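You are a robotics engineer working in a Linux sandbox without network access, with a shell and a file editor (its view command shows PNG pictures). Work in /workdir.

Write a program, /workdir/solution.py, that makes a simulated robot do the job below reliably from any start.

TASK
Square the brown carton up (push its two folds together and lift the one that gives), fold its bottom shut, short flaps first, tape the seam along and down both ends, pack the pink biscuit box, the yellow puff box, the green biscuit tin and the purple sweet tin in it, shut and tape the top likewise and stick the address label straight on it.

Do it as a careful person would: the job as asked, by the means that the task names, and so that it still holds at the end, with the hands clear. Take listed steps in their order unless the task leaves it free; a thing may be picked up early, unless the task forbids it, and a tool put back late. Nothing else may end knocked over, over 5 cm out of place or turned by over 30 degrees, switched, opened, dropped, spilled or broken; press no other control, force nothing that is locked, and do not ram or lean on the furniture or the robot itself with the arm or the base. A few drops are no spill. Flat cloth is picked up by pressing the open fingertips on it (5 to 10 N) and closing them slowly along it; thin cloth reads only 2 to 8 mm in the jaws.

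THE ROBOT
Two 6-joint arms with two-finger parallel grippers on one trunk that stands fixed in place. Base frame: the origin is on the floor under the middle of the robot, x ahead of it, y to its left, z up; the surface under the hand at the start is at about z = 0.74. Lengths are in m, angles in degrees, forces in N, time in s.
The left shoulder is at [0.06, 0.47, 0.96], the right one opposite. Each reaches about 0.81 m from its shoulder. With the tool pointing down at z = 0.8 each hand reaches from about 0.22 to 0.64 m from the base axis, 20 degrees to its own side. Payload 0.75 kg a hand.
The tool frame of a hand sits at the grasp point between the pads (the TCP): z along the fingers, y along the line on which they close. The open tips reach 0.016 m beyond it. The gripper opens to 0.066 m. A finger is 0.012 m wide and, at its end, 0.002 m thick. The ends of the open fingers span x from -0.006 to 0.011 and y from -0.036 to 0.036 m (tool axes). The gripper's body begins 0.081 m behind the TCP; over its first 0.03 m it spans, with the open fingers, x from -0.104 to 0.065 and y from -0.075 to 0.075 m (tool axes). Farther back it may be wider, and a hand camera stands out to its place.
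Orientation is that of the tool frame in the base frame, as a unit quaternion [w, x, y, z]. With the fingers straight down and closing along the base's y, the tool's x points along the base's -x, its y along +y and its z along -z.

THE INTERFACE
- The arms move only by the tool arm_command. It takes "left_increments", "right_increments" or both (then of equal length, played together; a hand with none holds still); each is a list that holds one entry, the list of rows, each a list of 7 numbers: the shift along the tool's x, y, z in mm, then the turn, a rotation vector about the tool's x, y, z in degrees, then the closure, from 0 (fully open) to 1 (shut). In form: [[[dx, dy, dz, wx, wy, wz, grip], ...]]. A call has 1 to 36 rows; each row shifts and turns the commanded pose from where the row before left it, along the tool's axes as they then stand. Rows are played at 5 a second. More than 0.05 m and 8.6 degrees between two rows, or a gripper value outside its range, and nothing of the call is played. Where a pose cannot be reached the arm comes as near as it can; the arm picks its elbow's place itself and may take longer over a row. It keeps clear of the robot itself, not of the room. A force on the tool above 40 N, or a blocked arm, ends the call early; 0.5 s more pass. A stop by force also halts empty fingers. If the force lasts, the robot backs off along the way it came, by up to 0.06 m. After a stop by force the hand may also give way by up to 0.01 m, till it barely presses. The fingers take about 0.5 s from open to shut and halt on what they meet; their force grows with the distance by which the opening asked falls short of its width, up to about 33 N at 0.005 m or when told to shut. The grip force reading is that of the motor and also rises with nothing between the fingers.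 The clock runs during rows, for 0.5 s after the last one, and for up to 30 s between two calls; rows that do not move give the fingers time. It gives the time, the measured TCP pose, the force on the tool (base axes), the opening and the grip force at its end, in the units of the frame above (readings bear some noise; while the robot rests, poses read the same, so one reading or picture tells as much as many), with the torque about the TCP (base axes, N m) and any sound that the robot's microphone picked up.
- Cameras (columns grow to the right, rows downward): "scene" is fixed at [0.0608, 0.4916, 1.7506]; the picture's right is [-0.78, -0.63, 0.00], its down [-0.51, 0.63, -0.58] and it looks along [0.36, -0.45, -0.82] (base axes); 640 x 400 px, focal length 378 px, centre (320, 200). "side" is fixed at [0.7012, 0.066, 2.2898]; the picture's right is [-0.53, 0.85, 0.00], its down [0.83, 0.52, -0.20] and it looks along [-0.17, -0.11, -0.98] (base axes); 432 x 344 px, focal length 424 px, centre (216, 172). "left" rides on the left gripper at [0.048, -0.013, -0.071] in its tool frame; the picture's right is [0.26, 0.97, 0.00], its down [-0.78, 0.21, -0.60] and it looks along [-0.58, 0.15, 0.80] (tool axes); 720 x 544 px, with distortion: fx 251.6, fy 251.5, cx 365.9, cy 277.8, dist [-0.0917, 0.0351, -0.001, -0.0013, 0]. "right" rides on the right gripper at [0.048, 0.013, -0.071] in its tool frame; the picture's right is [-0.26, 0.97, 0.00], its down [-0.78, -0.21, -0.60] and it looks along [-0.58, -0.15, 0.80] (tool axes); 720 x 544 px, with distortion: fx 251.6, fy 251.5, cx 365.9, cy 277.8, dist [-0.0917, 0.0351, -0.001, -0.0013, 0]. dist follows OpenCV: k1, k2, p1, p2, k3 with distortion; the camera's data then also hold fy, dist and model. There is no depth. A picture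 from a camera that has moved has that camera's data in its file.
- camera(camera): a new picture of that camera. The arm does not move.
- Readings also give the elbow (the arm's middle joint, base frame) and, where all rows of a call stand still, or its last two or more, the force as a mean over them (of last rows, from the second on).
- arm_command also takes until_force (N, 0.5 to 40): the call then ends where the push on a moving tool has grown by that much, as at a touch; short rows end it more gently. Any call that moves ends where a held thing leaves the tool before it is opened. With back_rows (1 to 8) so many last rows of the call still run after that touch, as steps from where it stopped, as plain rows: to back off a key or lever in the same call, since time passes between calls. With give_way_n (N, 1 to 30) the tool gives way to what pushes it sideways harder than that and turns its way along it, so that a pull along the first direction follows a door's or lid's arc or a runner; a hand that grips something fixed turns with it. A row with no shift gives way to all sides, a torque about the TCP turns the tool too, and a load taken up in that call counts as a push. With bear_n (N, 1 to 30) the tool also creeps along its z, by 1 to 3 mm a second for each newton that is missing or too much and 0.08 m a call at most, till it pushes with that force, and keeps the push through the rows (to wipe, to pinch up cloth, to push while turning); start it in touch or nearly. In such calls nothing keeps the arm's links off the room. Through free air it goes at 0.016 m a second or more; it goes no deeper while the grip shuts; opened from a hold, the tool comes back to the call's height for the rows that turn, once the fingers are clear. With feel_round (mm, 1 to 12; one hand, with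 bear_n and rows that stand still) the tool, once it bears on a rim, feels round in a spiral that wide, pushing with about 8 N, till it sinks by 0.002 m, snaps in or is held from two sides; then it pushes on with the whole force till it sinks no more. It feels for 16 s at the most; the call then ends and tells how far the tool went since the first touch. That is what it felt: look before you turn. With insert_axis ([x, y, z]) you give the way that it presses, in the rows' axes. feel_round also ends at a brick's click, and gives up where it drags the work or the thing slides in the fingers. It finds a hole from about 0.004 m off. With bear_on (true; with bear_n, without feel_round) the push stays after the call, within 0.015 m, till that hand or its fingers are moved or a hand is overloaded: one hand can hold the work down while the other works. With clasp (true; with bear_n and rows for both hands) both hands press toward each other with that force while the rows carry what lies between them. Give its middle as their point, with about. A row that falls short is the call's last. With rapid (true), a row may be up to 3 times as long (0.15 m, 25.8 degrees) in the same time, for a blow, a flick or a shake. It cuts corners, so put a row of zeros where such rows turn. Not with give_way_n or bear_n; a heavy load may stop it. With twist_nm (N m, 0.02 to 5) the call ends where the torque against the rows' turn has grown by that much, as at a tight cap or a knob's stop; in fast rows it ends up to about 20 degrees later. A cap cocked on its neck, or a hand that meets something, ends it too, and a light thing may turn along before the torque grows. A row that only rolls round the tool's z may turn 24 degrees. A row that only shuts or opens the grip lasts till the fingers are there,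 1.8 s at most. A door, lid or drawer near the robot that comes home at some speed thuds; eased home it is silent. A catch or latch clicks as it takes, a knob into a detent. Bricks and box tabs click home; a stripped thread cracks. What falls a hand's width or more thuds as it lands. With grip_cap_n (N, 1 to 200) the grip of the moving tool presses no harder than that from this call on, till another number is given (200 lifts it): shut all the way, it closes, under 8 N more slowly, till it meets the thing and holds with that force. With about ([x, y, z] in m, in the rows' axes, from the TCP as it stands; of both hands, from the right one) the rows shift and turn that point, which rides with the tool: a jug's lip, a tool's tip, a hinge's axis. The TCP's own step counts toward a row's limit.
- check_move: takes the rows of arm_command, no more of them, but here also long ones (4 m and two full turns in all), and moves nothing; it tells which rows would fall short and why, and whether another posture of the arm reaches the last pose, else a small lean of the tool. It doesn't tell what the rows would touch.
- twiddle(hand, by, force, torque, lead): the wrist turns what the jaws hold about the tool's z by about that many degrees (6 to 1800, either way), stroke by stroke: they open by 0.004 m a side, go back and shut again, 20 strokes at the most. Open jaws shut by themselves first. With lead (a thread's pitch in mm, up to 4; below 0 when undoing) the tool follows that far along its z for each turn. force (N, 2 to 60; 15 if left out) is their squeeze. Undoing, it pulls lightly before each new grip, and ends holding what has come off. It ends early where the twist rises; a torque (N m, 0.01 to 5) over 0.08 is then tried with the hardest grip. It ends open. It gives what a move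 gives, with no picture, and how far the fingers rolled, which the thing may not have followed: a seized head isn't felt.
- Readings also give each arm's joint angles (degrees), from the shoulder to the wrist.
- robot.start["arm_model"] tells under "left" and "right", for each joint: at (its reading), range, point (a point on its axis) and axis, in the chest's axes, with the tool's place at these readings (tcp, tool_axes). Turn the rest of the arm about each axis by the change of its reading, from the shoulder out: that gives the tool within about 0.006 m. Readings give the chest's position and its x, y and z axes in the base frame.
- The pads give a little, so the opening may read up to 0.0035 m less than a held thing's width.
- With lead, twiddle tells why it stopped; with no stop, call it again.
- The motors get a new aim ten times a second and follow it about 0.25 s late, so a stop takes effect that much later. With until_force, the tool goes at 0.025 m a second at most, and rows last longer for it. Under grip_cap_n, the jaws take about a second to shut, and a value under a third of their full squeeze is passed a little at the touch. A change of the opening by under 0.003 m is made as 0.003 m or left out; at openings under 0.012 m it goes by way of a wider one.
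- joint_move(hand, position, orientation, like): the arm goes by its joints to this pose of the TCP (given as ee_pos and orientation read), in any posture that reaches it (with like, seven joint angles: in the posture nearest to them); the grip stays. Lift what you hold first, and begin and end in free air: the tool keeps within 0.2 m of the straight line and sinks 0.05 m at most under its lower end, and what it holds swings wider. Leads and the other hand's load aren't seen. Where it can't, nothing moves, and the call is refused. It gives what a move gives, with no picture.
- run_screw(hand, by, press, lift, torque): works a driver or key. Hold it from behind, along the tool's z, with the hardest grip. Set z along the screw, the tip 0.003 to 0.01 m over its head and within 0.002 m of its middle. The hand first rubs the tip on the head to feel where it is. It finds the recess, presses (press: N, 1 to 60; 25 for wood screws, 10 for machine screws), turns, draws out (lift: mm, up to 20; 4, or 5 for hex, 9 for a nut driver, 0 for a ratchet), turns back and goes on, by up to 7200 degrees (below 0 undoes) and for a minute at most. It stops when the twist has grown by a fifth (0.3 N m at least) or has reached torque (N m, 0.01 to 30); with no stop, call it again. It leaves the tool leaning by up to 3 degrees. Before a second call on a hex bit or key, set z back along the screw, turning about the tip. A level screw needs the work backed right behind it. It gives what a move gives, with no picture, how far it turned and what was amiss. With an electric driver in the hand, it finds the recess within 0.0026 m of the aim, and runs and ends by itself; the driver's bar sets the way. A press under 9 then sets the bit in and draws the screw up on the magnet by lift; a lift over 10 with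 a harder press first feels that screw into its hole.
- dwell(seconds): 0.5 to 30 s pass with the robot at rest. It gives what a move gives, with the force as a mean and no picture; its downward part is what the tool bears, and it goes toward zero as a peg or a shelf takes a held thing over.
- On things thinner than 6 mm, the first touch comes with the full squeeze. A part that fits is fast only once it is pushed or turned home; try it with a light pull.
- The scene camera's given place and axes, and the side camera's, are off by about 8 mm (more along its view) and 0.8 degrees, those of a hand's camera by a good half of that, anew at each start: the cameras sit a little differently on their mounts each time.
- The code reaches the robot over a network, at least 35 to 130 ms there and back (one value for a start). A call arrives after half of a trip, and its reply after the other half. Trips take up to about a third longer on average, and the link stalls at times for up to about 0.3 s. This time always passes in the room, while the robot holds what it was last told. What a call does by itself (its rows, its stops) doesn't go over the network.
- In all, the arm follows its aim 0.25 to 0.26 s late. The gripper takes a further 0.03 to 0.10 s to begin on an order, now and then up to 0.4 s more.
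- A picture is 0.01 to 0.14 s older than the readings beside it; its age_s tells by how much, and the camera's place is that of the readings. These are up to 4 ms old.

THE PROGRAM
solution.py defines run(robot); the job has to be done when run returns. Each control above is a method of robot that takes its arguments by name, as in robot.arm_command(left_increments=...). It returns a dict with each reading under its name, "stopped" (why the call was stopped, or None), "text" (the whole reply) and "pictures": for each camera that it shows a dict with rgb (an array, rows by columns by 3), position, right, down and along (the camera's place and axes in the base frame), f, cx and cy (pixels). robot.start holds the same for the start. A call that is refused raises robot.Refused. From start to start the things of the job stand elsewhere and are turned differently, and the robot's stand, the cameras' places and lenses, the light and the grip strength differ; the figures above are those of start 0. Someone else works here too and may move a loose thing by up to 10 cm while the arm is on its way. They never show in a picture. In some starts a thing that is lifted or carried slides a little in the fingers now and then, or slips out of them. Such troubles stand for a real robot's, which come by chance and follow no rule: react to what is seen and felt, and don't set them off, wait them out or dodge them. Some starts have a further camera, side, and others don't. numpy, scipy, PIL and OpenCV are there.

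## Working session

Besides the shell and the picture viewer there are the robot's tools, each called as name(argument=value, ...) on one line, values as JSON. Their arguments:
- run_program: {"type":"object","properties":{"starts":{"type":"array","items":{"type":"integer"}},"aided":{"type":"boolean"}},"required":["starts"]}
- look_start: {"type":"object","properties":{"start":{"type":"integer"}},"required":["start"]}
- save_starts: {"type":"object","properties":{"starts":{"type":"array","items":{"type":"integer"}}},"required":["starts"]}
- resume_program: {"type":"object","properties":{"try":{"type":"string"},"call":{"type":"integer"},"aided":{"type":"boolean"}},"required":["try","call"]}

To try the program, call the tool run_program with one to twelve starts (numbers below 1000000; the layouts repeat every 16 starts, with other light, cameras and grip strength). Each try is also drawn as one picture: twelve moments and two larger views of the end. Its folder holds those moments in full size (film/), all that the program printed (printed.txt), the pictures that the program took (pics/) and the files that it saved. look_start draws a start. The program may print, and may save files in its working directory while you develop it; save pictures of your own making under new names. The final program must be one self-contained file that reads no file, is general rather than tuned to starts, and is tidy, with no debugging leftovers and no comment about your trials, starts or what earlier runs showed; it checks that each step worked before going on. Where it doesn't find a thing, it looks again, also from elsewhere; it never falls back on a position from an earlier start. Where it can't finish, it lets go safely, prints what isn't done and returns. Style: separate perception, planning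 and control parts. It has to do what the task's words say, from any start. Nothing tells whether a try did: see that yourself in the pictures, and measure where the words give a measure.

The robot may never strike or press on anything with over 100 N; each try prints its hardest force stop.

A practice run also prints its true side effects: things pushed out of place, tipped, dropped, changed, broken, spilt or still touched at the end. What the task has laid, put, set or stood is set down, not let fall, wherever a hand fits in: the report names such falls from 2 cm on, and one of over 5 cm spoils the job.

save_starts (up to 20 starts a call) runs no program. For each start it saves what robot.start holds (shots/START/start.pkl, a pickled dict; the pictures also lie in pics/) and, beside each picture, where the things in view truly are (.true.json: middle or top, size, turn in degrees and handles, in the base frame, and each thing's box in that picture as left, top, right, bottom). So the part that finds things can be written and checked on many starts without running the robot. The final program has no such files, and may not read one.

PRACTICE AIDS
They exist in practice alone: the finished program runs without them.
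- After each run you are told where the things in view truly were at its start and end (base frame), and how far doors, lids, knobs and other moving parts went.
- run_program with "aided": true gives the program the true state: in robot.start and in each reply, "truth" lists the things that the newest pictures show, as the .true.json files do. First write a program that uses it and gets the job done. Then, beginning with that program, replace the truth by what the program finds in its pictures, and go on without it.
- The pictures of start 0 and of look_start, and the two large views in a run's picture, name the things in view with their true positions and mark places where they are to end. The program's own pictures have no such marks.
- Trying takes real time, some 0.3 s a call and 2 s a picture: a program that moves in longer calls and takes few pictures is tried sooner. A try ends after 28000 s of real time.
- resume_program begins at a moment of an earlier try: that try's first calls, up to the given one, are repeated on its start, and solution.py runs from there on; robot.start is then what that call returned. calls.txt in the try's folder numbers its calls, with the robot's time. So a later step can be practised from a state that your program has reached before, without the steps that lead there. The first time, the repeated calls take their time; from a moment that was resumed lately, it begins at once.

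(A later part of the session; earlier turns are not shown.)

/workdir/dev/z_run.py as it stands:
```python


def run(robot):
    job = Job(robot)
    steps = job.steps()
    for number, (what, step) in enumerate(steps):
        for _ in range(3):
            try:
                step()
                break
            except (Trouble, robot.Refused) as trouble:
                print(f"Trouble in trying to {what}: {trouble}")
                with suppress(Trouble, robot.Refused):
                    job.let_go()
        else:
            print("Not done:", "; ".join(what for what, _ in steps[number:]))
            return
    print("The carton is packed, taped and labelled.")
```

```bash
cd /workdir/dev; ls; wc -l a_geom.py b_vision.py b_zplan.py c_control.py d_job.py z_run.py; cat d_job.py
```

```text
a_geom.py
b_vision.py
b_zplan.py
base0.py
c_control.py
cal.pkl
cal0.py
cal1.py
cal2.py
cal3.py
cals.pkl
d_job.py
dry.py
dry2.py
dv.py
e1.py
e10.py
e11.py
e12.py
e13.py
e14.py
e2.py
e3.py
e4.py
e5.py
e6.py
e7.py
e8.py
e9.py
fr.py
fr2.py
gs.txt
harness.py
last
lg
mk
mont.py
mv.py
old_d_task.txt
old_harness.txt
rl
sm
stiff.py
t.py
t1.py
t2.py
t3.py
x1.py
x2.py
x3.py
x4.py
x5.py
x6.py
x7.py
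x8.py
x9.py
z_run.py
  197 a_geom.py
  436 b_vision.py
  300 b_zplan.py
  285 c_control.py
  574 d_job.py
   18 z_run.py
 1810 total


# ======================================================================
# The job
# ======================================================================

CALIBRATION_POSTURES = {
    "left": [(51, 18, 100, 58, 60, 28), (56, 36, 79, 50, 43, 38), (50, 44, 59, 43, 90, 53),
             (54, 30, 77, 10, 99, -20), (58, 45, 48, -39, 99, -61), (47, 34, 71, -32, 67, -86),
             (45, 27, 87, -29, 30, -117), (53, 50, 51, -9, 34, -160), (67, 29, 94, -55, 67, -29),
             (40, 46, 55, -164, -39, 21), (50, 44, 59, -137, -90, -127), (57, 52, 49, 138, -58, 46),
             (53, 40, 74, 144, -23, 55), (61, 31, 78, 129, -70, 90), (51, 42, 55, 154, -95, 117),
             (41, 48, 60, 42, 33, 164)],
    "right": [(38, 14, 107, 40, 76, -4), (44, 46, 63, 35, 104, 2), (66, 25, 94, -41, 88, -25),
              (52, 49, 51, -38, 92, -84), (64, 48, 58, -45, 48, -155), (36, 35, 74, -14, 35, -150),
              (43, 18, 102, -59, 30, -84), (51, 34, 82, -124, -47, -102), (57, 40, 60, -153, -90, -110),
              (37, 35, 76, -164, -24, 6), (66, 31, 85, 159, -21, -6), (50, 43, 55, 148, -49, 30),
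              (42, 39, 65, 161, -93, 102), (62, 20, 101, 124, -66, 119), (55, 28, 97, 65, 35, 36),
              (54, 38, 75, 11, 29, 164)]}
SURVEY = ((0.43, 0.37, 0, 5), (0.5, 0.33, -40, 25), (0.34, 0.38, -60, 15), (0.45, 0.52, 20, 5), (0.6, 0.4, 0, 25))
SQUEEZES = ((0.02, 15), (0.017, 17), (0.023, 17))       # opening of the right fingers, force
LANES = (0.0, -0.007, 0.007)                            # how far beside the seam the roller aims
TAPING_PLACE = flat_pose(0.42, -0.013, 42)
BOTH_OPEN = dict.fromkeys(SIDE, OPEN)
BOTH_POINTED = dict.fromkeys(SIDE, closure(0.002))


def require(condition, otherwise):
    if not condition:
        raise Trouble(otherwise)


def is_near(A, B, distance, degrees=180):
    D = inv(A) @ B
    return np.linalg.norm(D[:2, 3]) < distance and abs(heading(D[:3, 0])) <= degrees


def both(pose_of):
    return {hand: pose_of(hand) for hand in SIDE}


class Job:
    """The steps of the job. Each looks first, and raises Trouble unless it sees or feels that it has worked."""

    def __init__(self, robot):
        self.body = Body(robot)
        self.left, self.right = self.body.arms.values()
        self.carton = None
        self.things = {}
        self.squeezes = cycle(SQUEEZES)
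        self.lanes = deque(LANES)

    def steps(self):
        def shutting(side):
            return [(f"fold the short flaps of the {side}", self.fold_short_flaps),
                    (f"fold the long flaps of the {side}", self.fold_long_flaps), (f"tape the {side}", self.tape_seam)]

        return [("find the carton", self.calibrate), ("find the other things", self.survey),
                ("square the carton up", self.square_up), ("stand it bottom up", self.stand_up), *shutting("bottom"),
                ("set the carton straight", self.set_straight), ("turn it over", self.turn_over),
                ("open its flaps wide", self.spread_flaps),
                *((f"pack the {name}", partial(self.pack, name)) for name in BOXES + TINS),
                *shutting("top"), ("stick the label on", self.stick_label), ("take the hands away", self.park)]

    # ---- looking

    def calibrate(self):
        body, views = self.body, []
        for hand in SIDE:
            body.place(hand, forward(hand, PARK))
        for hand, postures in CALIBRATION_POSTURES.items():
            for posture in postures:
                body.swing(**{hand: [np.array(posture, float)]})
                views += body.views(hand)
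            body.swing(**{hand: [PARK]})
        carton = calibrate(views)
        require(carton, "the flat carton is not seen, or it was moved meanwhile")
        for arm in body.arms.values():
            arm.aim, arm.synced = arm.joints, False
        self.expect(carton)

    def survey(self):
        for hand, names in (("left", BOXES + TINS), ("right", (GUN, LABEL))):
            for x, y, azimuth, tilt in SURVEY:
                missing = [name for name in names if name not in self.things]
                if missing:
                    view = self.look(hand, (x, y * SIDE[hand], TABLE + 0.04), azimuth * SIDE[hand], tilt, 0.33)
                    found = {name: find_thing(view, name) for name in missing}
                    self.things.update({name: place for name, place in found.items() if place is not None})
        missing = [name for name in (*BOXES, *TINS, GUN, LABEL) if name not in self.things]
        require(not missing, "not seen: " + ", ".join(missing))
        self.body.obstacles["leaflet"] = Obstacle(self.things[LABEL], [(0.11, -0.4, -0.1), (0.4, 0.25, 0.2)])

    def look(self, hand, target, azimuth, tilt, distance):
        self.body.travel({hand: OPEN}, **{hand: [viewpoint(hand, np.array(target), azimuth, tilt, distance)]})
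        return self.body.views(hand)[0]

    def see_thing(self, name):
        hand = "left" if name in BOXES + TINS else "right"
        for azimuth, tilt, distance in ((0, 5, 0.25), (40, 15, 0.33), (-40, 15, 0.33)):
            place = find_thing(self.look(hand, self.things[name][:3, 3], azimuth, tilt, distance), name, self.things[name])
            if place is not None:
                self.things[name] = place
                return place
        raise Trouble(f"the {name} is not seen")

    def expect(self, carton):
        frame = flat_pose(carton.x, carton.y, carton.yaw)
        self.body.obstacles["carton"] = Obstacle(frame, at(inv(frame), np.vstack(carton.solids())))
        self.carton = carton
        return carton

    def see_carton(self, *others, spread=(3, 8, 8, 8, 8), hands=tuple(SIDE)):
        """Measure the carton, which is as expected or like one of the others."""
        target = self.carton.middle[:3, 3]
        for azimuth, tilt, distance in ((50, 30, 0.33), (25, 20, 0.38), (80, 35, 0.38)):
            self.body.travel(dict.fromkeys(hands, OPEN),
                             **{hand: [viewpoint(hand, target, -SIDE[hand] * azimuth, tilt, distance)] for hand in hands})
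            carton = find_carton(self.body.views(*hands), [self.carton, *others], np.array(spread, float))
            if carton:
                return self.expect(carton)
        raise Trouble("the carton is not seen as it should be")

    def push_both(self, frame, left, right):
        self.body.press(left=frame[:3, :3] @ left, right=frame[:3, :3] @ right)

    # ---- squaring up

    def square_up(self):
        hands = [shifted(PLANTED, 0.016 * Y), shifted(in_rising_fold(2), -0.016 * Y)]
        places = [flat_pose(x, y, 0) for x in (0.45, 0.465) for y in (0.03, 0.02, 0.04, 0.01, 0, -0.015, -0.03, 0.05)]
        place = roomiest(places, [shifted(T, -0.02 * X) for T in hands], self.things)
        for _ in range(7):
            others = [Carton.lying_on(self.carton.base, shear) for shear in (FLAT, 65, 35)]
            carton = self.see_carton(*others, spread=(15, 0, 0, 0, 0))
            if abs(carton.shear) < 18:
                return
            if carton.shear < 79:
                self.raise_walls()
            elif is_near(carton.base, place, 0.014, 4):
                self.pop_open(*next(self.squeezes))
            else:
                self.drag_flat(place)
        raise Trouble("the carton does not stay open")

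    def drag_flat(self, place):
        body, base = self.body, self.carton.base

        def tips(hand, frame, up):
            return within_reach(hand, raised(frame @ on_flat_carton(hand), up))

        way = [blend(base, place, t) for t in (0.25, 0.5, 0.75, 1)]
        body.approach(0.12, BOTH_OPEN, **both(lambda h: [tips(h, base, 0.1), tips(h, base, 0.008), tips(h, place, 0)]))
        sunk = body.feel_down(*SIDE)
        body.press(left=-6 * Z, right=-6 * Z)
        body.move(0.06, **both(lambda h: [tips(h, frame, 0.008 - sunk[h]) for frame in way]))
        lag = np.mean([(arm.goal - arm.pose)[:3, 3] for arm in body.arms.values()], axis=0) * (1, 1, 0)
        body.move(0.03, **both(lambda h: shifted(body.arms[h].goal, lag)))
        body.press(left=0, right=0)
        body.move(0.04, **both(lambda h: tips(h, place, 0.012)))
        body.move(0.15, **both(lambda h: tips(h, place, 0.1)))
        self.expect(Carton.lying_on(place, FLAT))

    def bend(self, base, level, right_pose, angles, push, backing=None):
        """Lead the right fold up through some angles, while the left hand backs the low one."""
        self.push_both(base, (0, -push[0], -1.5), (0, push[0], -push[1]))
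        right = [within_reach("right", raised(base @ right_pose(a), level["right"])) for a in np.linspace(*angles, 6)[1:]]
        left = {} if backing is None else {"left": raised(base @ backing, level["left"])}
        self.body.move(0.05, right=right, **left)

    def reach_folds(self, base, right, opening, feeling):
        """Come down beside both folds. Returns how much higher than expected the feeling hands find the table."""
        self.body.approach(0.12, {"left": closure(STOP_OPENING), "right": closure(opening)},
                           left=[base @ shifted(PLANTED, (0, 0.016, up)) for up in (0.11, 0.007)],
                           right=[base @ shifted(right, (0, -0.016, up)) for up in (0.11, 0.007)])
        sunk = self.body.feel_down(*feeling)
        require(min(sunk.values()) > 0, "the fingers have come down on something")
        return both(lambda h: 0.007 - sunk.get(h, sunk["left"]))

    def spread_of_hands(self):
        """How much farther apart the hands are than they would be on the folds of a carton that follows them."""
        return ((self.left.pose - self.left.goal) - (self.right.pose - self.right.goal))[1, 3]

    def pop_open(self, opening, force):
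        """Push the folds together and lift the right one, till the creases keep the walls a little apart."""
        body, base = self.body, self.carton.base @ pose(-0.02 * X)
        aside, fold = flat_pose(0.43, min(base[1, 3], -0.04), 0), partial(in_rising_fold, opening=opening)
        level = self.reach_folds(base, fold(2), opening, SIDE)
        self.push_both(base, (0, -5, -2), (0, 5, -1.5))
        body.move(0.02, left=raised(base @ PLANTED, level["left"]), right=raised(base @ fold(2), level["right"]))
        self.bend(base, level, fold, (2, 11), (5, 0), PLANTED)
        require(self.spread_of_hands() > -0.011, "the folds are not between the fingers")
        for angles, push in (((11, 11), (9, 0.5)), ((11, 11), (12, 1)), ((11, 12), (force, 1)), ((12, 20), (force, 2)),
                             ((20, 24), (11, 2)), ((24, 45), (7, 2))):
            self.bend(base, level, fold, angles, push, PLANTED)
        gave = abs(self.spread_of_hands()) < 0.014
        way = ((base, (45, 48), (6, 3), SKIMMING), (aside, (48, 50), (6, 3), SKIMMING), (aside, (50, 62), (6, 3), LEANING),
               (aside, (62, 85), (5, 5), LEANING), (aside, (85, 62), (3, 2), LEANING), (aside, (62, 50), (3, 1), SKIMMING),
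               (base, (50, 50), (3, 1), SKIMMING), (base, (50, 22), (0, 0), PLANTED))
        for frame, *stage in way if gave else [(base, (45, 3), (3, 0), PLANTED)]:
            self.bend(frame, level, fold, *stage)
        body.press(left=0, right=0)
        body.move(0.08, **both(lambda h: [shifted(body.arms[h].goal, (0, 0.015 * SIDE[h], up)) for up in (0.004, 0.1)]))
        self.expect(Carton.lying_on(self.carton.base, 68 if gave else FLAT))

    def raise_walls(self):
        """Bend the walls well past square, so that they spring back to about square."""
        body, base, angle = self.body, self.carton.base, 90 - self.carton.shear
        aside, half_up = flat_pose(0.45, min(base[1, 3], -0.04), 0), max(angle, 50)
        level = self.reach_folds(base, round_rising_fold(angle, 0.008), 0.055, ["left"])
        body.move(0.025, left=raised(base @ PLANTED, level["left"]),
                  right=raised(base @ round_rising_fold(angle, 0.008), level["right"]))
        for frame, *stage in ((base, (angle, angle), (4, 1), PLANTED), (base, (angle, half_up), (7, 3), PLANTED),
                              (base, (half_up, half_up), (7, 3), SKIMMING), (aside, (half_up, half_up), (7, 3), SKIMMING),
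                              (aside, (half_up, 72), (7, 5), LEANING), (aside, (72, 90), (5, 8), LEANING)):
            self.bend(frame, level, round_rising_fold, *stage)
        body.press(left=0, right=(0, 4, -12))
        body.move(0.05, left=shifted(self.left.goal, (0, 0.012, 0.015)), right=self.right.goal)
        body.move(0.15, left=[shifted(self.left.goal, d) for d in ((0, 0.01, 0.07), (0, 0.13, 0.13))])
        for angles, push in (((90, 107), (3, 9)), ((107, 121), (1, 6)), ((121, 136), (0, 4)), ((136, 97), (0, 3))):
            self.bend(aside, level, round_rising_fold, angles, push)
        body.press(left=0, right=0)
        body.move(0.05, right=[shifted(self.right.goal, (0, -back, up)) for back, up in ((0.01, 0.012), (0.06, 0.016))])
        body.move(0.15, right=shifted(self.right.goal, (0, -0.02, 0.07)))
        self.expect(Carton.lying_on(aside, 9))

    def stand_up(self):
        """Take the carton by its short bottom flaps and stand it on the open top ones."""
        body, carton = self.body, self.carton
        if carton.stance != "lying":
            carton = self.see_carton(Carton.lying_on(flat_pose(0.45, -0.02, 0), 9), spread=(8, 0, 0, 0, 0))
        if carton.stance == "lying":
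            standing = Carton.standing("bottom up", flat_pose(0.37, -0.015, 0), (0, 0, 0, 0))
            way = [blend(carton.middle, standing.middle, a / 90) for a in range(0, 91, 10)]
            for frame, a in zip(way, range(0, 91, 10)):
                frame[2, 3] = TABLE + 0.012 + (HALF_HEIGHT + FLAP) * sind(a) + (HALF_WIDTH + CARD) * cosd(a)
            pinch = both(lambda h: carton.rim @ pinching_short_flap(h, carton.shear))
            carry = both(lambda h: [frame @ pose(HALF_HEIGHT * Z) @ pinching_short_flap(h, 2) for frame in way + [standing.middle]])
            back = pose(-0.075 * Z)
            body.approach(0.12, BOTH_OPEN, **both(lambda h: [shifted(pinch[h] @ back, (0, 0.03 * SIDE[h], 0.09)), pinch[h] @ back, *carry[h]]))
            body.move(0.08, **pinch)
            body.hold(4, left=SHUT, right=SHUT)
            require(all(0.0012 < arm.width < 0.006 for arm in body.arms.values()), "the flaps are not in the fingers")
            self.expect(standing)
            body.move(0.1, **carry)
            body.hold(3, left=closure(0.03), right=closure(0.03))
            body.move(0.1, **both(lambda h: pose(carry[h][-1][:3, 3] + (-0.01, 0, 0.085), tool(0, -10))))
< truncated lines 313-371 >
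...)
        if not self.seam_is_taped():
            self.lanes.rotate(-1)
            raise Trouble("the tape does not cover the seam and both ends")

    def take_gun(self):
        body, right = self.body, self.right
        for _ in range(3):
            gun = self.see_thing(GUN)
            grasp, above = gun_grasp(gun, right.offsets)
            raising = gun_raising(shifted(gun, -0.05 * X))
            body.approach(0.1, {"right": closure(0.05)},
                          right=[above, blend(above, grasp, 0.45), grasp, *raising, raised(raising[-1], 0.15)])
            seen = find_thing(body.views("right")[0], GUN, gun)
            if seen is not None and is_near(seen, gun, 0.014, 5):
                break
            body.move(0.1, right=above)
        else:
            raise Trouble("the tape gun is not seen under the fingers")
        body.move(0.06, right=gun_grasp(blend(gun, seen, 0.5), right.offsets)[0])
        body.hold(5, cap=200, right=SHUT)
        require(0.019 < right.width < 0.026, "the handle of the tape gun is not in the fingers")
        right.held = GUN_OUTLINE
        body.move(0.05, right=raising[0])
        right.load = (0.25, np.zeros(3))
        body.move(0.1, right=raising[1:])
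        right.load = GUN_LOAD
        body.move(0.12, right=raised(raising[-1], 0.15))
        require(0.02 < right.width < 0.0227, "the tape gun does not sit straight in the fingers")

    def put_gun_back(self):
        body, right = self.body, self.right
        aside = np.clip(self.things[GUN][1, 3] + 0.375, 0, 0.02)
        gun = self.things[GUN] = shifted(self.things[GUN], (-0.005, -aside, 0))
        grasp, above = gun_grasp(gun, right.offsets)
        lowering = gun_raising(shifted(gun, -0.045 * X))[::-1]
        body.approach(0.15, right=[raised(lowering[0], 0.17), raised(lowering[0], 0.01), *lowering, grasp])
        right.load = (0.25, np.zeros(3))
        body.move(0.1, right=lowering)
        body.move(0.05, right=grasp)
        right.held, right.load = NOTHING, NO_LOAD
        body.hold(6, right=[SHUT, SHUT, closure(0.05)])
        body.move(0.1, right=[grasp @ pose(-0.05 * Z), above])

    def run_tape(self, rim):
        """Roll the tape up the right end, along the seam and down the left end, and cut it by tipping the gun."""
        body, right = self.body, self.right
        wall, top = END_WALL + ROLLER_RADIUS, 0.0015 + ROLLER_RADIUS
        lane = rim @ pose((self.lanes[0], 0, 0)) @ GUN_DROOP
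        straight, miss = right.width, np.zeros(3)

        def roll(speed, along, up, *way, end=0):
            """Pressing on an end wall levers the jaws open; the opening tells how far the gun has turned in them."""
            twist = pose(R=rot_z(end * np.clip((right.width - straight) / OPENING_PER_TWIST, 0, 14)))
            body.press(right=rim[:3, :3] @ (0, along, up))
            body.move(speed, right=[lane @ shifted(with_roller(*place), -miss) @ inv(twist) for place in way])
            return at(inv(lane) @ right.pose @ twist, right.push_point) - (0, *way[-1][:2])

        def along_end(end, *way):
            for off, up, pitch, force in way:
                error = roll(0.03, -end * force, 0, (end * (wall + off), up, pitch, 17 * (end > 0)), end=end)
                miss[:] = np.clip(miss + error * (0.7, 0, 0.5), -0.012, 0.012)

        def along_seam(*way):
            for y, pitch, down in way:
                error = roll(0.04, 3, -down, (y, top, pitch))
                require(error[2] > (-0.009 if y < 0.07 else -0.05), "the roller is not on top of the carton")
                miss[:] = np.clip((miss[0] + 0.7 * error[0], 0, -error[2]), -0.01, 0.012)

        right.push_point = at(inv(GUN_GRASP), ROLLER[:3, 3])
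        body.approach(0.12, right=[lane @ with_roller(*place) for place in (
            (-0.15, 0.06, -45), (-0.14, -0.028, -76), (-wall, 0, -85), (-0.05, top, -25), (0.1, top, 0), (wall, 0, 35, 17))])
        body.press(left=rim[:3, :3] @ (0, -3, -18))
        body.hold(2, left=OPEN)
        along_end(-1, (0.008, -0.028, -76, 0), (0, -0.028, -76, 7), (0, -0.016, -81, 7), (0, -0.004, -85, 7))
        roll(0.03, 2, 2, (-wall, 0.012, -75), (-END_WALL - 0.004, top + 0.008, -50), end=-1)
        miss[1:] = 0
        roll(0.03, 1, 0, (-END_WALL + 0.006, top + 0.012, -38))
        roll(0.03, 2, -3, (-END_WALL + 0.008, top, -35))
        along_seam((-0.095, -30, 9), (-0.05, -25, 9))
        body.press(left=0)
        body.move(0.08, left=rim @ astride_seam(0.025))
        body.move(0.08, {"left": closure(0.002)}, left=[rim @ beside_seam(0.03), rim @ beside_seam(0.008)])
        body.press(left=-15 * Z)
        body.move(0.04, left=rim @ beside_seam(0))
        along_seam((0.01, -25, 9), (0.06, -22, 9), (0.094, -12, 9))
        roll(0.03, 0, 0, (0.105, top + 0.005, -5), (wall + 0.006, top + 0.006, 28, 13))
        along_end(1, (0.01, 0.005, 33, 0), (0.006, 0.005, 33, 0), (0, 0, 35, 7), (0, -0.01, 32, 7), (0, -0.02, 28, 7),
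                  (0, -0.03, 24, 7))
        roll(0.02, -6, 0, (wall, -0.03, 0, 8), end=1)
        roll(0.04, 0, 0, (wall + 0.03, -0.03, 0), (wall + 0.03, 0.04, -10), end=1)
        body.press(left=0)
        body.move(0.1, left=rim @ beside_seam(0.05))
        body.move(0.06, right=rim @ with_roller(0, 0.09, -20))
        right.push_point = FINGERTIP

    def seam_is_taped(self):
        rim = self.carton.rim
        faces = {"top": (rim @ pose(0.0015 * Z), 0.104),
                 **both(lambda h: (rim @ pose((0, SIDE[h] * END_WALL, -0.022), rot_x(-90 * SIDE[h])), 0.011))}
        seen = {name: [] for name in faces}
        for turn, tilt in ((0, 30), (-15, 42), (20, 36)):
            for hand, s in SIDE.items():
                view = self.look(hand, at(rim, (0, 0.08 * s, 0)), self.carton.yaw - s * (90 - turn) - 20 * (s < 0), tilt, 0.24)
                for name in ("top", hand):
                    seen[name].append(tape_cover(view, *faces[name]))
            if all(np.mean(np.fmax.reduce(covers) == 1) > 0.95 for covers in seen.values()):
                return True
        return False

    # ---- turning over

    def set_straight(self):
        """Drag the carton between the fingertips till its ends face the arms."""
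        body = self.body
        places = [flat_pose(0.38, y, yaw) for yaw in (0, 8, 16) for y in (-0.02, -0.01, -0.03, 0, -0.04)]
        place = roomiest(places, [on_end_wall(hand, 0.083, 10, 90, 0, 0.01) for hand in SIDE], self.things)
        for _ in range(3):
            middle = self.see_carton(spread=(2, 0, 0, 0, 0)).middle
            if is_near(middle, place, 0.015, 5):
                return

            def tips(hand, frame, off=0.0, up=0.0):
                return within_reach(hand, frame @ on_end_wall(hand, up, 40, 90, -0.7 * heading(frame[:3, 0]), off), 0.583)

            body.approach(0.1, BOTH_POINTED, **both(lambda h: [tips(h, middle, 0.025, 0.1), tips(h, middle, 0.02)]))
            body.move(0.04, **both(lambda h: tips(h, middle)))
            straight = self.expect(Carton.standing("bottom up", place, self.carton.flaps)).middle
            for frame in (blend(middle, straight, t) for t in np.linspace(0, 1, 5)):
                self.push_both(frame, -6 * Y, 6 * Y)
                body.move(0.08, **both(lambda h: tips(h, frame)))
            body.press(left=0, right=0)
            body.move(0.08, **both(lambda h: [tips(h, straight, 0.015), tips(h, straight, 0.025, 0.1)]))
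        raise Trouble("the carton does not follow the fingers")

    def turn_over(self):
        """Hold the carton by its ends between the fingertips, and roll it over."""
        body = self.body
        if self.carton.stance == "bottom up":
            place = flat_pose(self.carton.x, self.carton.y, self.carton.yaw)

            def tips(*way):
                return both(lambda h: [place @ on_end_wall(h, up, rise, roll, 0, off) for up, rise, roll, off in way])

            rolling = [(0.19, 3, roll, 0) for roll in range(90, 271, 30)]
            body.approach(0.1, BOTH_POINTED, **tips((0.2, 25, 90, 0.02), (0.095, 12, 90, 0.011), *rolling, (0.083, 9, 270, 0)))
            body.move(0.04, **tips((0.095, 10, 90, 0)))
            self.push_both(place, -7 * Y, 7 * Y)
            body.hold(2, **BOTH_POINTED)
            body.move(0.09, **tips(*rolling, (0.095, 9, 270, 0)))
            body.move(0.03, **tips((0.083, 10, 270, 0)))
            self.expect(Carton.standing("upright", place, (0, 0, 0, 0)))
            body.press(left=0, right=0)
            body.move(0.04, **tips((0.083, 10, 270, 0.008), (0.11, 10, 270, 0.016)))
            body.move(0.15, **tips((0.22, 5, 270, 0.04)))
        self.see_carton()

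    def spread_flaps(self):
        """Bend the long flaps outward, so that a hand fits between them."""
        body, rim = self.body, self.carton.rim
        body.approach(0.1, BOTH_POINTED, **both(lambda h: [
            rim @ raised(inside_long_flap(h, -20), 0.06), rim @ inside_long_flap(h, -15), rim @ inside_long_flap(h, 80)]))
        for start, end, outward, down in ((-15, 20, 1, 0), (20, 50, 1, 1), (50, 80, 0, 2)):
            self.push_both(rim, (-outward, 0, -down), (outward, 0, -down))
            body.move(0.05, **both(lambda h: [rim @ inside_long_flap(h, a) for a in np.linspace(start, end, 4)]))
        body.press(left=0, right=0)
        body.move(0.1, **both(lambda h: [rim @ inside_long_flap(h, 50), rim @ inside_long_flap(h, 20),
                                         rim @ shifted(inside_long_flap(h, 20), (0, 0.05 * SIDE[h], 0.1))]))
        self.expect(self.carton.with_flaps(-30, -30, 0, 0))
        carton = self.see_carton(self.carton.with_flaps(0, 0, 0, 0), spread=(3, 15, 15, 8, 8))
        require(max(carton.flaps[:2]) < -10, "a long flap is still in the way")

    # ---- packing and labelling

    def pack(self, name):
        body, left = self.body, self.left
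        body.travel(right=PARK)
        hold, size = gripping_goods(name), (BOX_SIZE if name in BOXES else TIN_SIZE)
        rim, place = self.carton.rim, place_in_carton(name)
        way_in = [within_reach("left", rim @ shifted(place, (-inward * place[0, 3], 0, up)) @ hold, 0.585)
                  for inward, up in ((1, 0.1 - place[2, 3] + size[2]), (0.6, 0.1), (0.1, 0.02), (0, 0))]

        def grasp_of(place):
            turn = wrap(heading(place[:3, 0]) + 70, 180) - 70 if name in BOXES else 0
            return flat_pose(*place[:2, 3], turn, place[2, 3]) @ hold

        grasp = grasp_of(self.see_thing(name))
        for _ in range(3):
            body.approach(0.15, {"left": OPEN}, left=[
                within_reach("left", raised(grasp, 0.13)), raised(grasp, 0.05), grasp, *carrying(grasp, way_in[0]), *way_in])
            seen = find_thing(body.views("left")[0], name, self.things[name])
            if seen is None:
                break
            grasp, before, self.things[name] = grasp_of(seen), grasp, seen
            if is_near(grasp, before, 0.015, 10):
                break
            body.move(0.15, left=within_reach("left", raised(before, 0.13)))
        body.move(0.06, left=[raised(grasp, 0.03), grasp])
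        body.hold(6, cap=9, left=SHUT)
        require(abs(left.width - size[1] + 0.001) < 0.004, f"the {name} is not in the fingers")
        left.held = block(inv(hold), size, (0, 0, -size[2] / 2))
        body.move(0.13, left=[*carrying(grasp, way_in[0]), *way_in[:2]])
        require(left.width > size[1] - 0.006, f"the {name} has slipped out")
        body.move(0.08, left=way_in[2])
        body.move(0.04, left=way_in[3])
        require(left.width > size[1] - 0.006, f"the {name} has slipped out")
        left.held = NOTHING
        body.hold(3, left=closure(size[1] + 0.007))
        body.move(0.1, left=way_in[2::-1])

    def stick_label(self):
        body, right = self.body, self.right
        rim = self.see_carton(spread=(2, 0, 0, 0, 0)).rim
        label = self.see_thing(LABEL)
        body.approach(0.08, {"right": closure(0.026)}, right=[
            label @ pinching_label(*place) for place in ((-0.09, 0.07), (-0.075, 0), (-0.045, 0), (-0.035, 0.15, 80))])
        body.move(0.04, right=label @ pinching_label(-0.045, 0))
        body.hold(4, cap=200, right=SHUT)
        body.move(0.03, right=[label @ pinching_label(-0.043, 0.02), label @ pinching_label(-0.038, 0.05)])
        body.move(0.05, right=[label @ pinching_label(-0.038, 0.1, 65), label @ pinching_label(-0.038, 0.15, 80)])

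        laying = [rim @ laying_label(*place) for place in ((-0.04, 0.15), (-0.024, 0.075), (-0.024, 0.06), (-0.036, 0.035), (-0.042, 0.008))]
        body.approach(0.08, right=laying)
        body.move(0.04, right=laying[2:])
        body.approach(0.08, {"left": closure(0.04)}, left=[rim @ on_label(0.06, 0.07), rim @ on_label(0.045, 0.012)])
        self.dab(rim, 0.045, 0.01)
        body.move(0.03, right=[rim @ laying_label(-0.042, 0.011)] * 3, grips={"right": closure(0.012)})
        body.hold(3, right=closure(0.012))
        body.move(0.03, right=rim @ laying_label(-0.085, 0.016))
        body.move(0.1, right=rim @ touch((-0.08, -0.13, 0.08), tool(90, 45, 90), FINGERTIP))
        self.dab(rim, -0.02, -0.042)
        body.press(left=0)
        body.move(0.1, left=rim @ on_label(0, 0.08))
        for azimuth, tilt in ((-50, 15), (-10, 25), (-90, 30)):
            view = self.look("left", at(rim, (-0.03, 0, 0)), azimuth, tilt, 0.24)
            stuck = find_shape(view, white, label_shape, rim[2, 3] + 0.002, 180)
            if stuck is not None and is_near(rim, stuck, 0.06):
                return require(abs(wrap(heading(stuck[:3, 0]) - self.carton.yaw - 90, 180)) < 10, "the label is askew")
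        raise Trouble("the label is not seen on the carton")

    def dab(self, rim, *places):
        """Press the label on at some places along it, and stay on the last."""
        for along in places:
            self.body.press(left=0)
            self.body.move(0.06, left=[raised(self.left.goal, 0.01), rim @ on_label(along, 0.012)])
            self.body.press(left=-7 * Z)
            self.body.move(0.03, left=rim @ on_label(along, 0.001))

    # ---- ending, and getting out of trouble

    def park(self):
        self.body.travel(BOTH_OPEN, left=PARK, right=PARK)

    def let_go(self):
        """Lift the hands off the work, lay the tape gun back if it is held, and park."""
        body = self.body
        body.press(left=0, right=0)
        for hand, arm in body.arms.items():
            arm.push_point = FINGERTIP
            holds_gun = arm.held is GUN_OUTLINE and arm.width > 0.015
            if not holds_gun:
                arm.held, arm.load = NOTHING, NO_LOAD
                body.hold(3, **{hand: closure(arm.width + 0.014)})
            for height in (0.03, 0.05, 0.06):
                with suppress(Trouble):
                    body.move(0.1, **{hand: within_reach(hand, raised(arm.goal, height))})
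        if len(self.right.held):
            self.put_gun_back()
        self.park()
```

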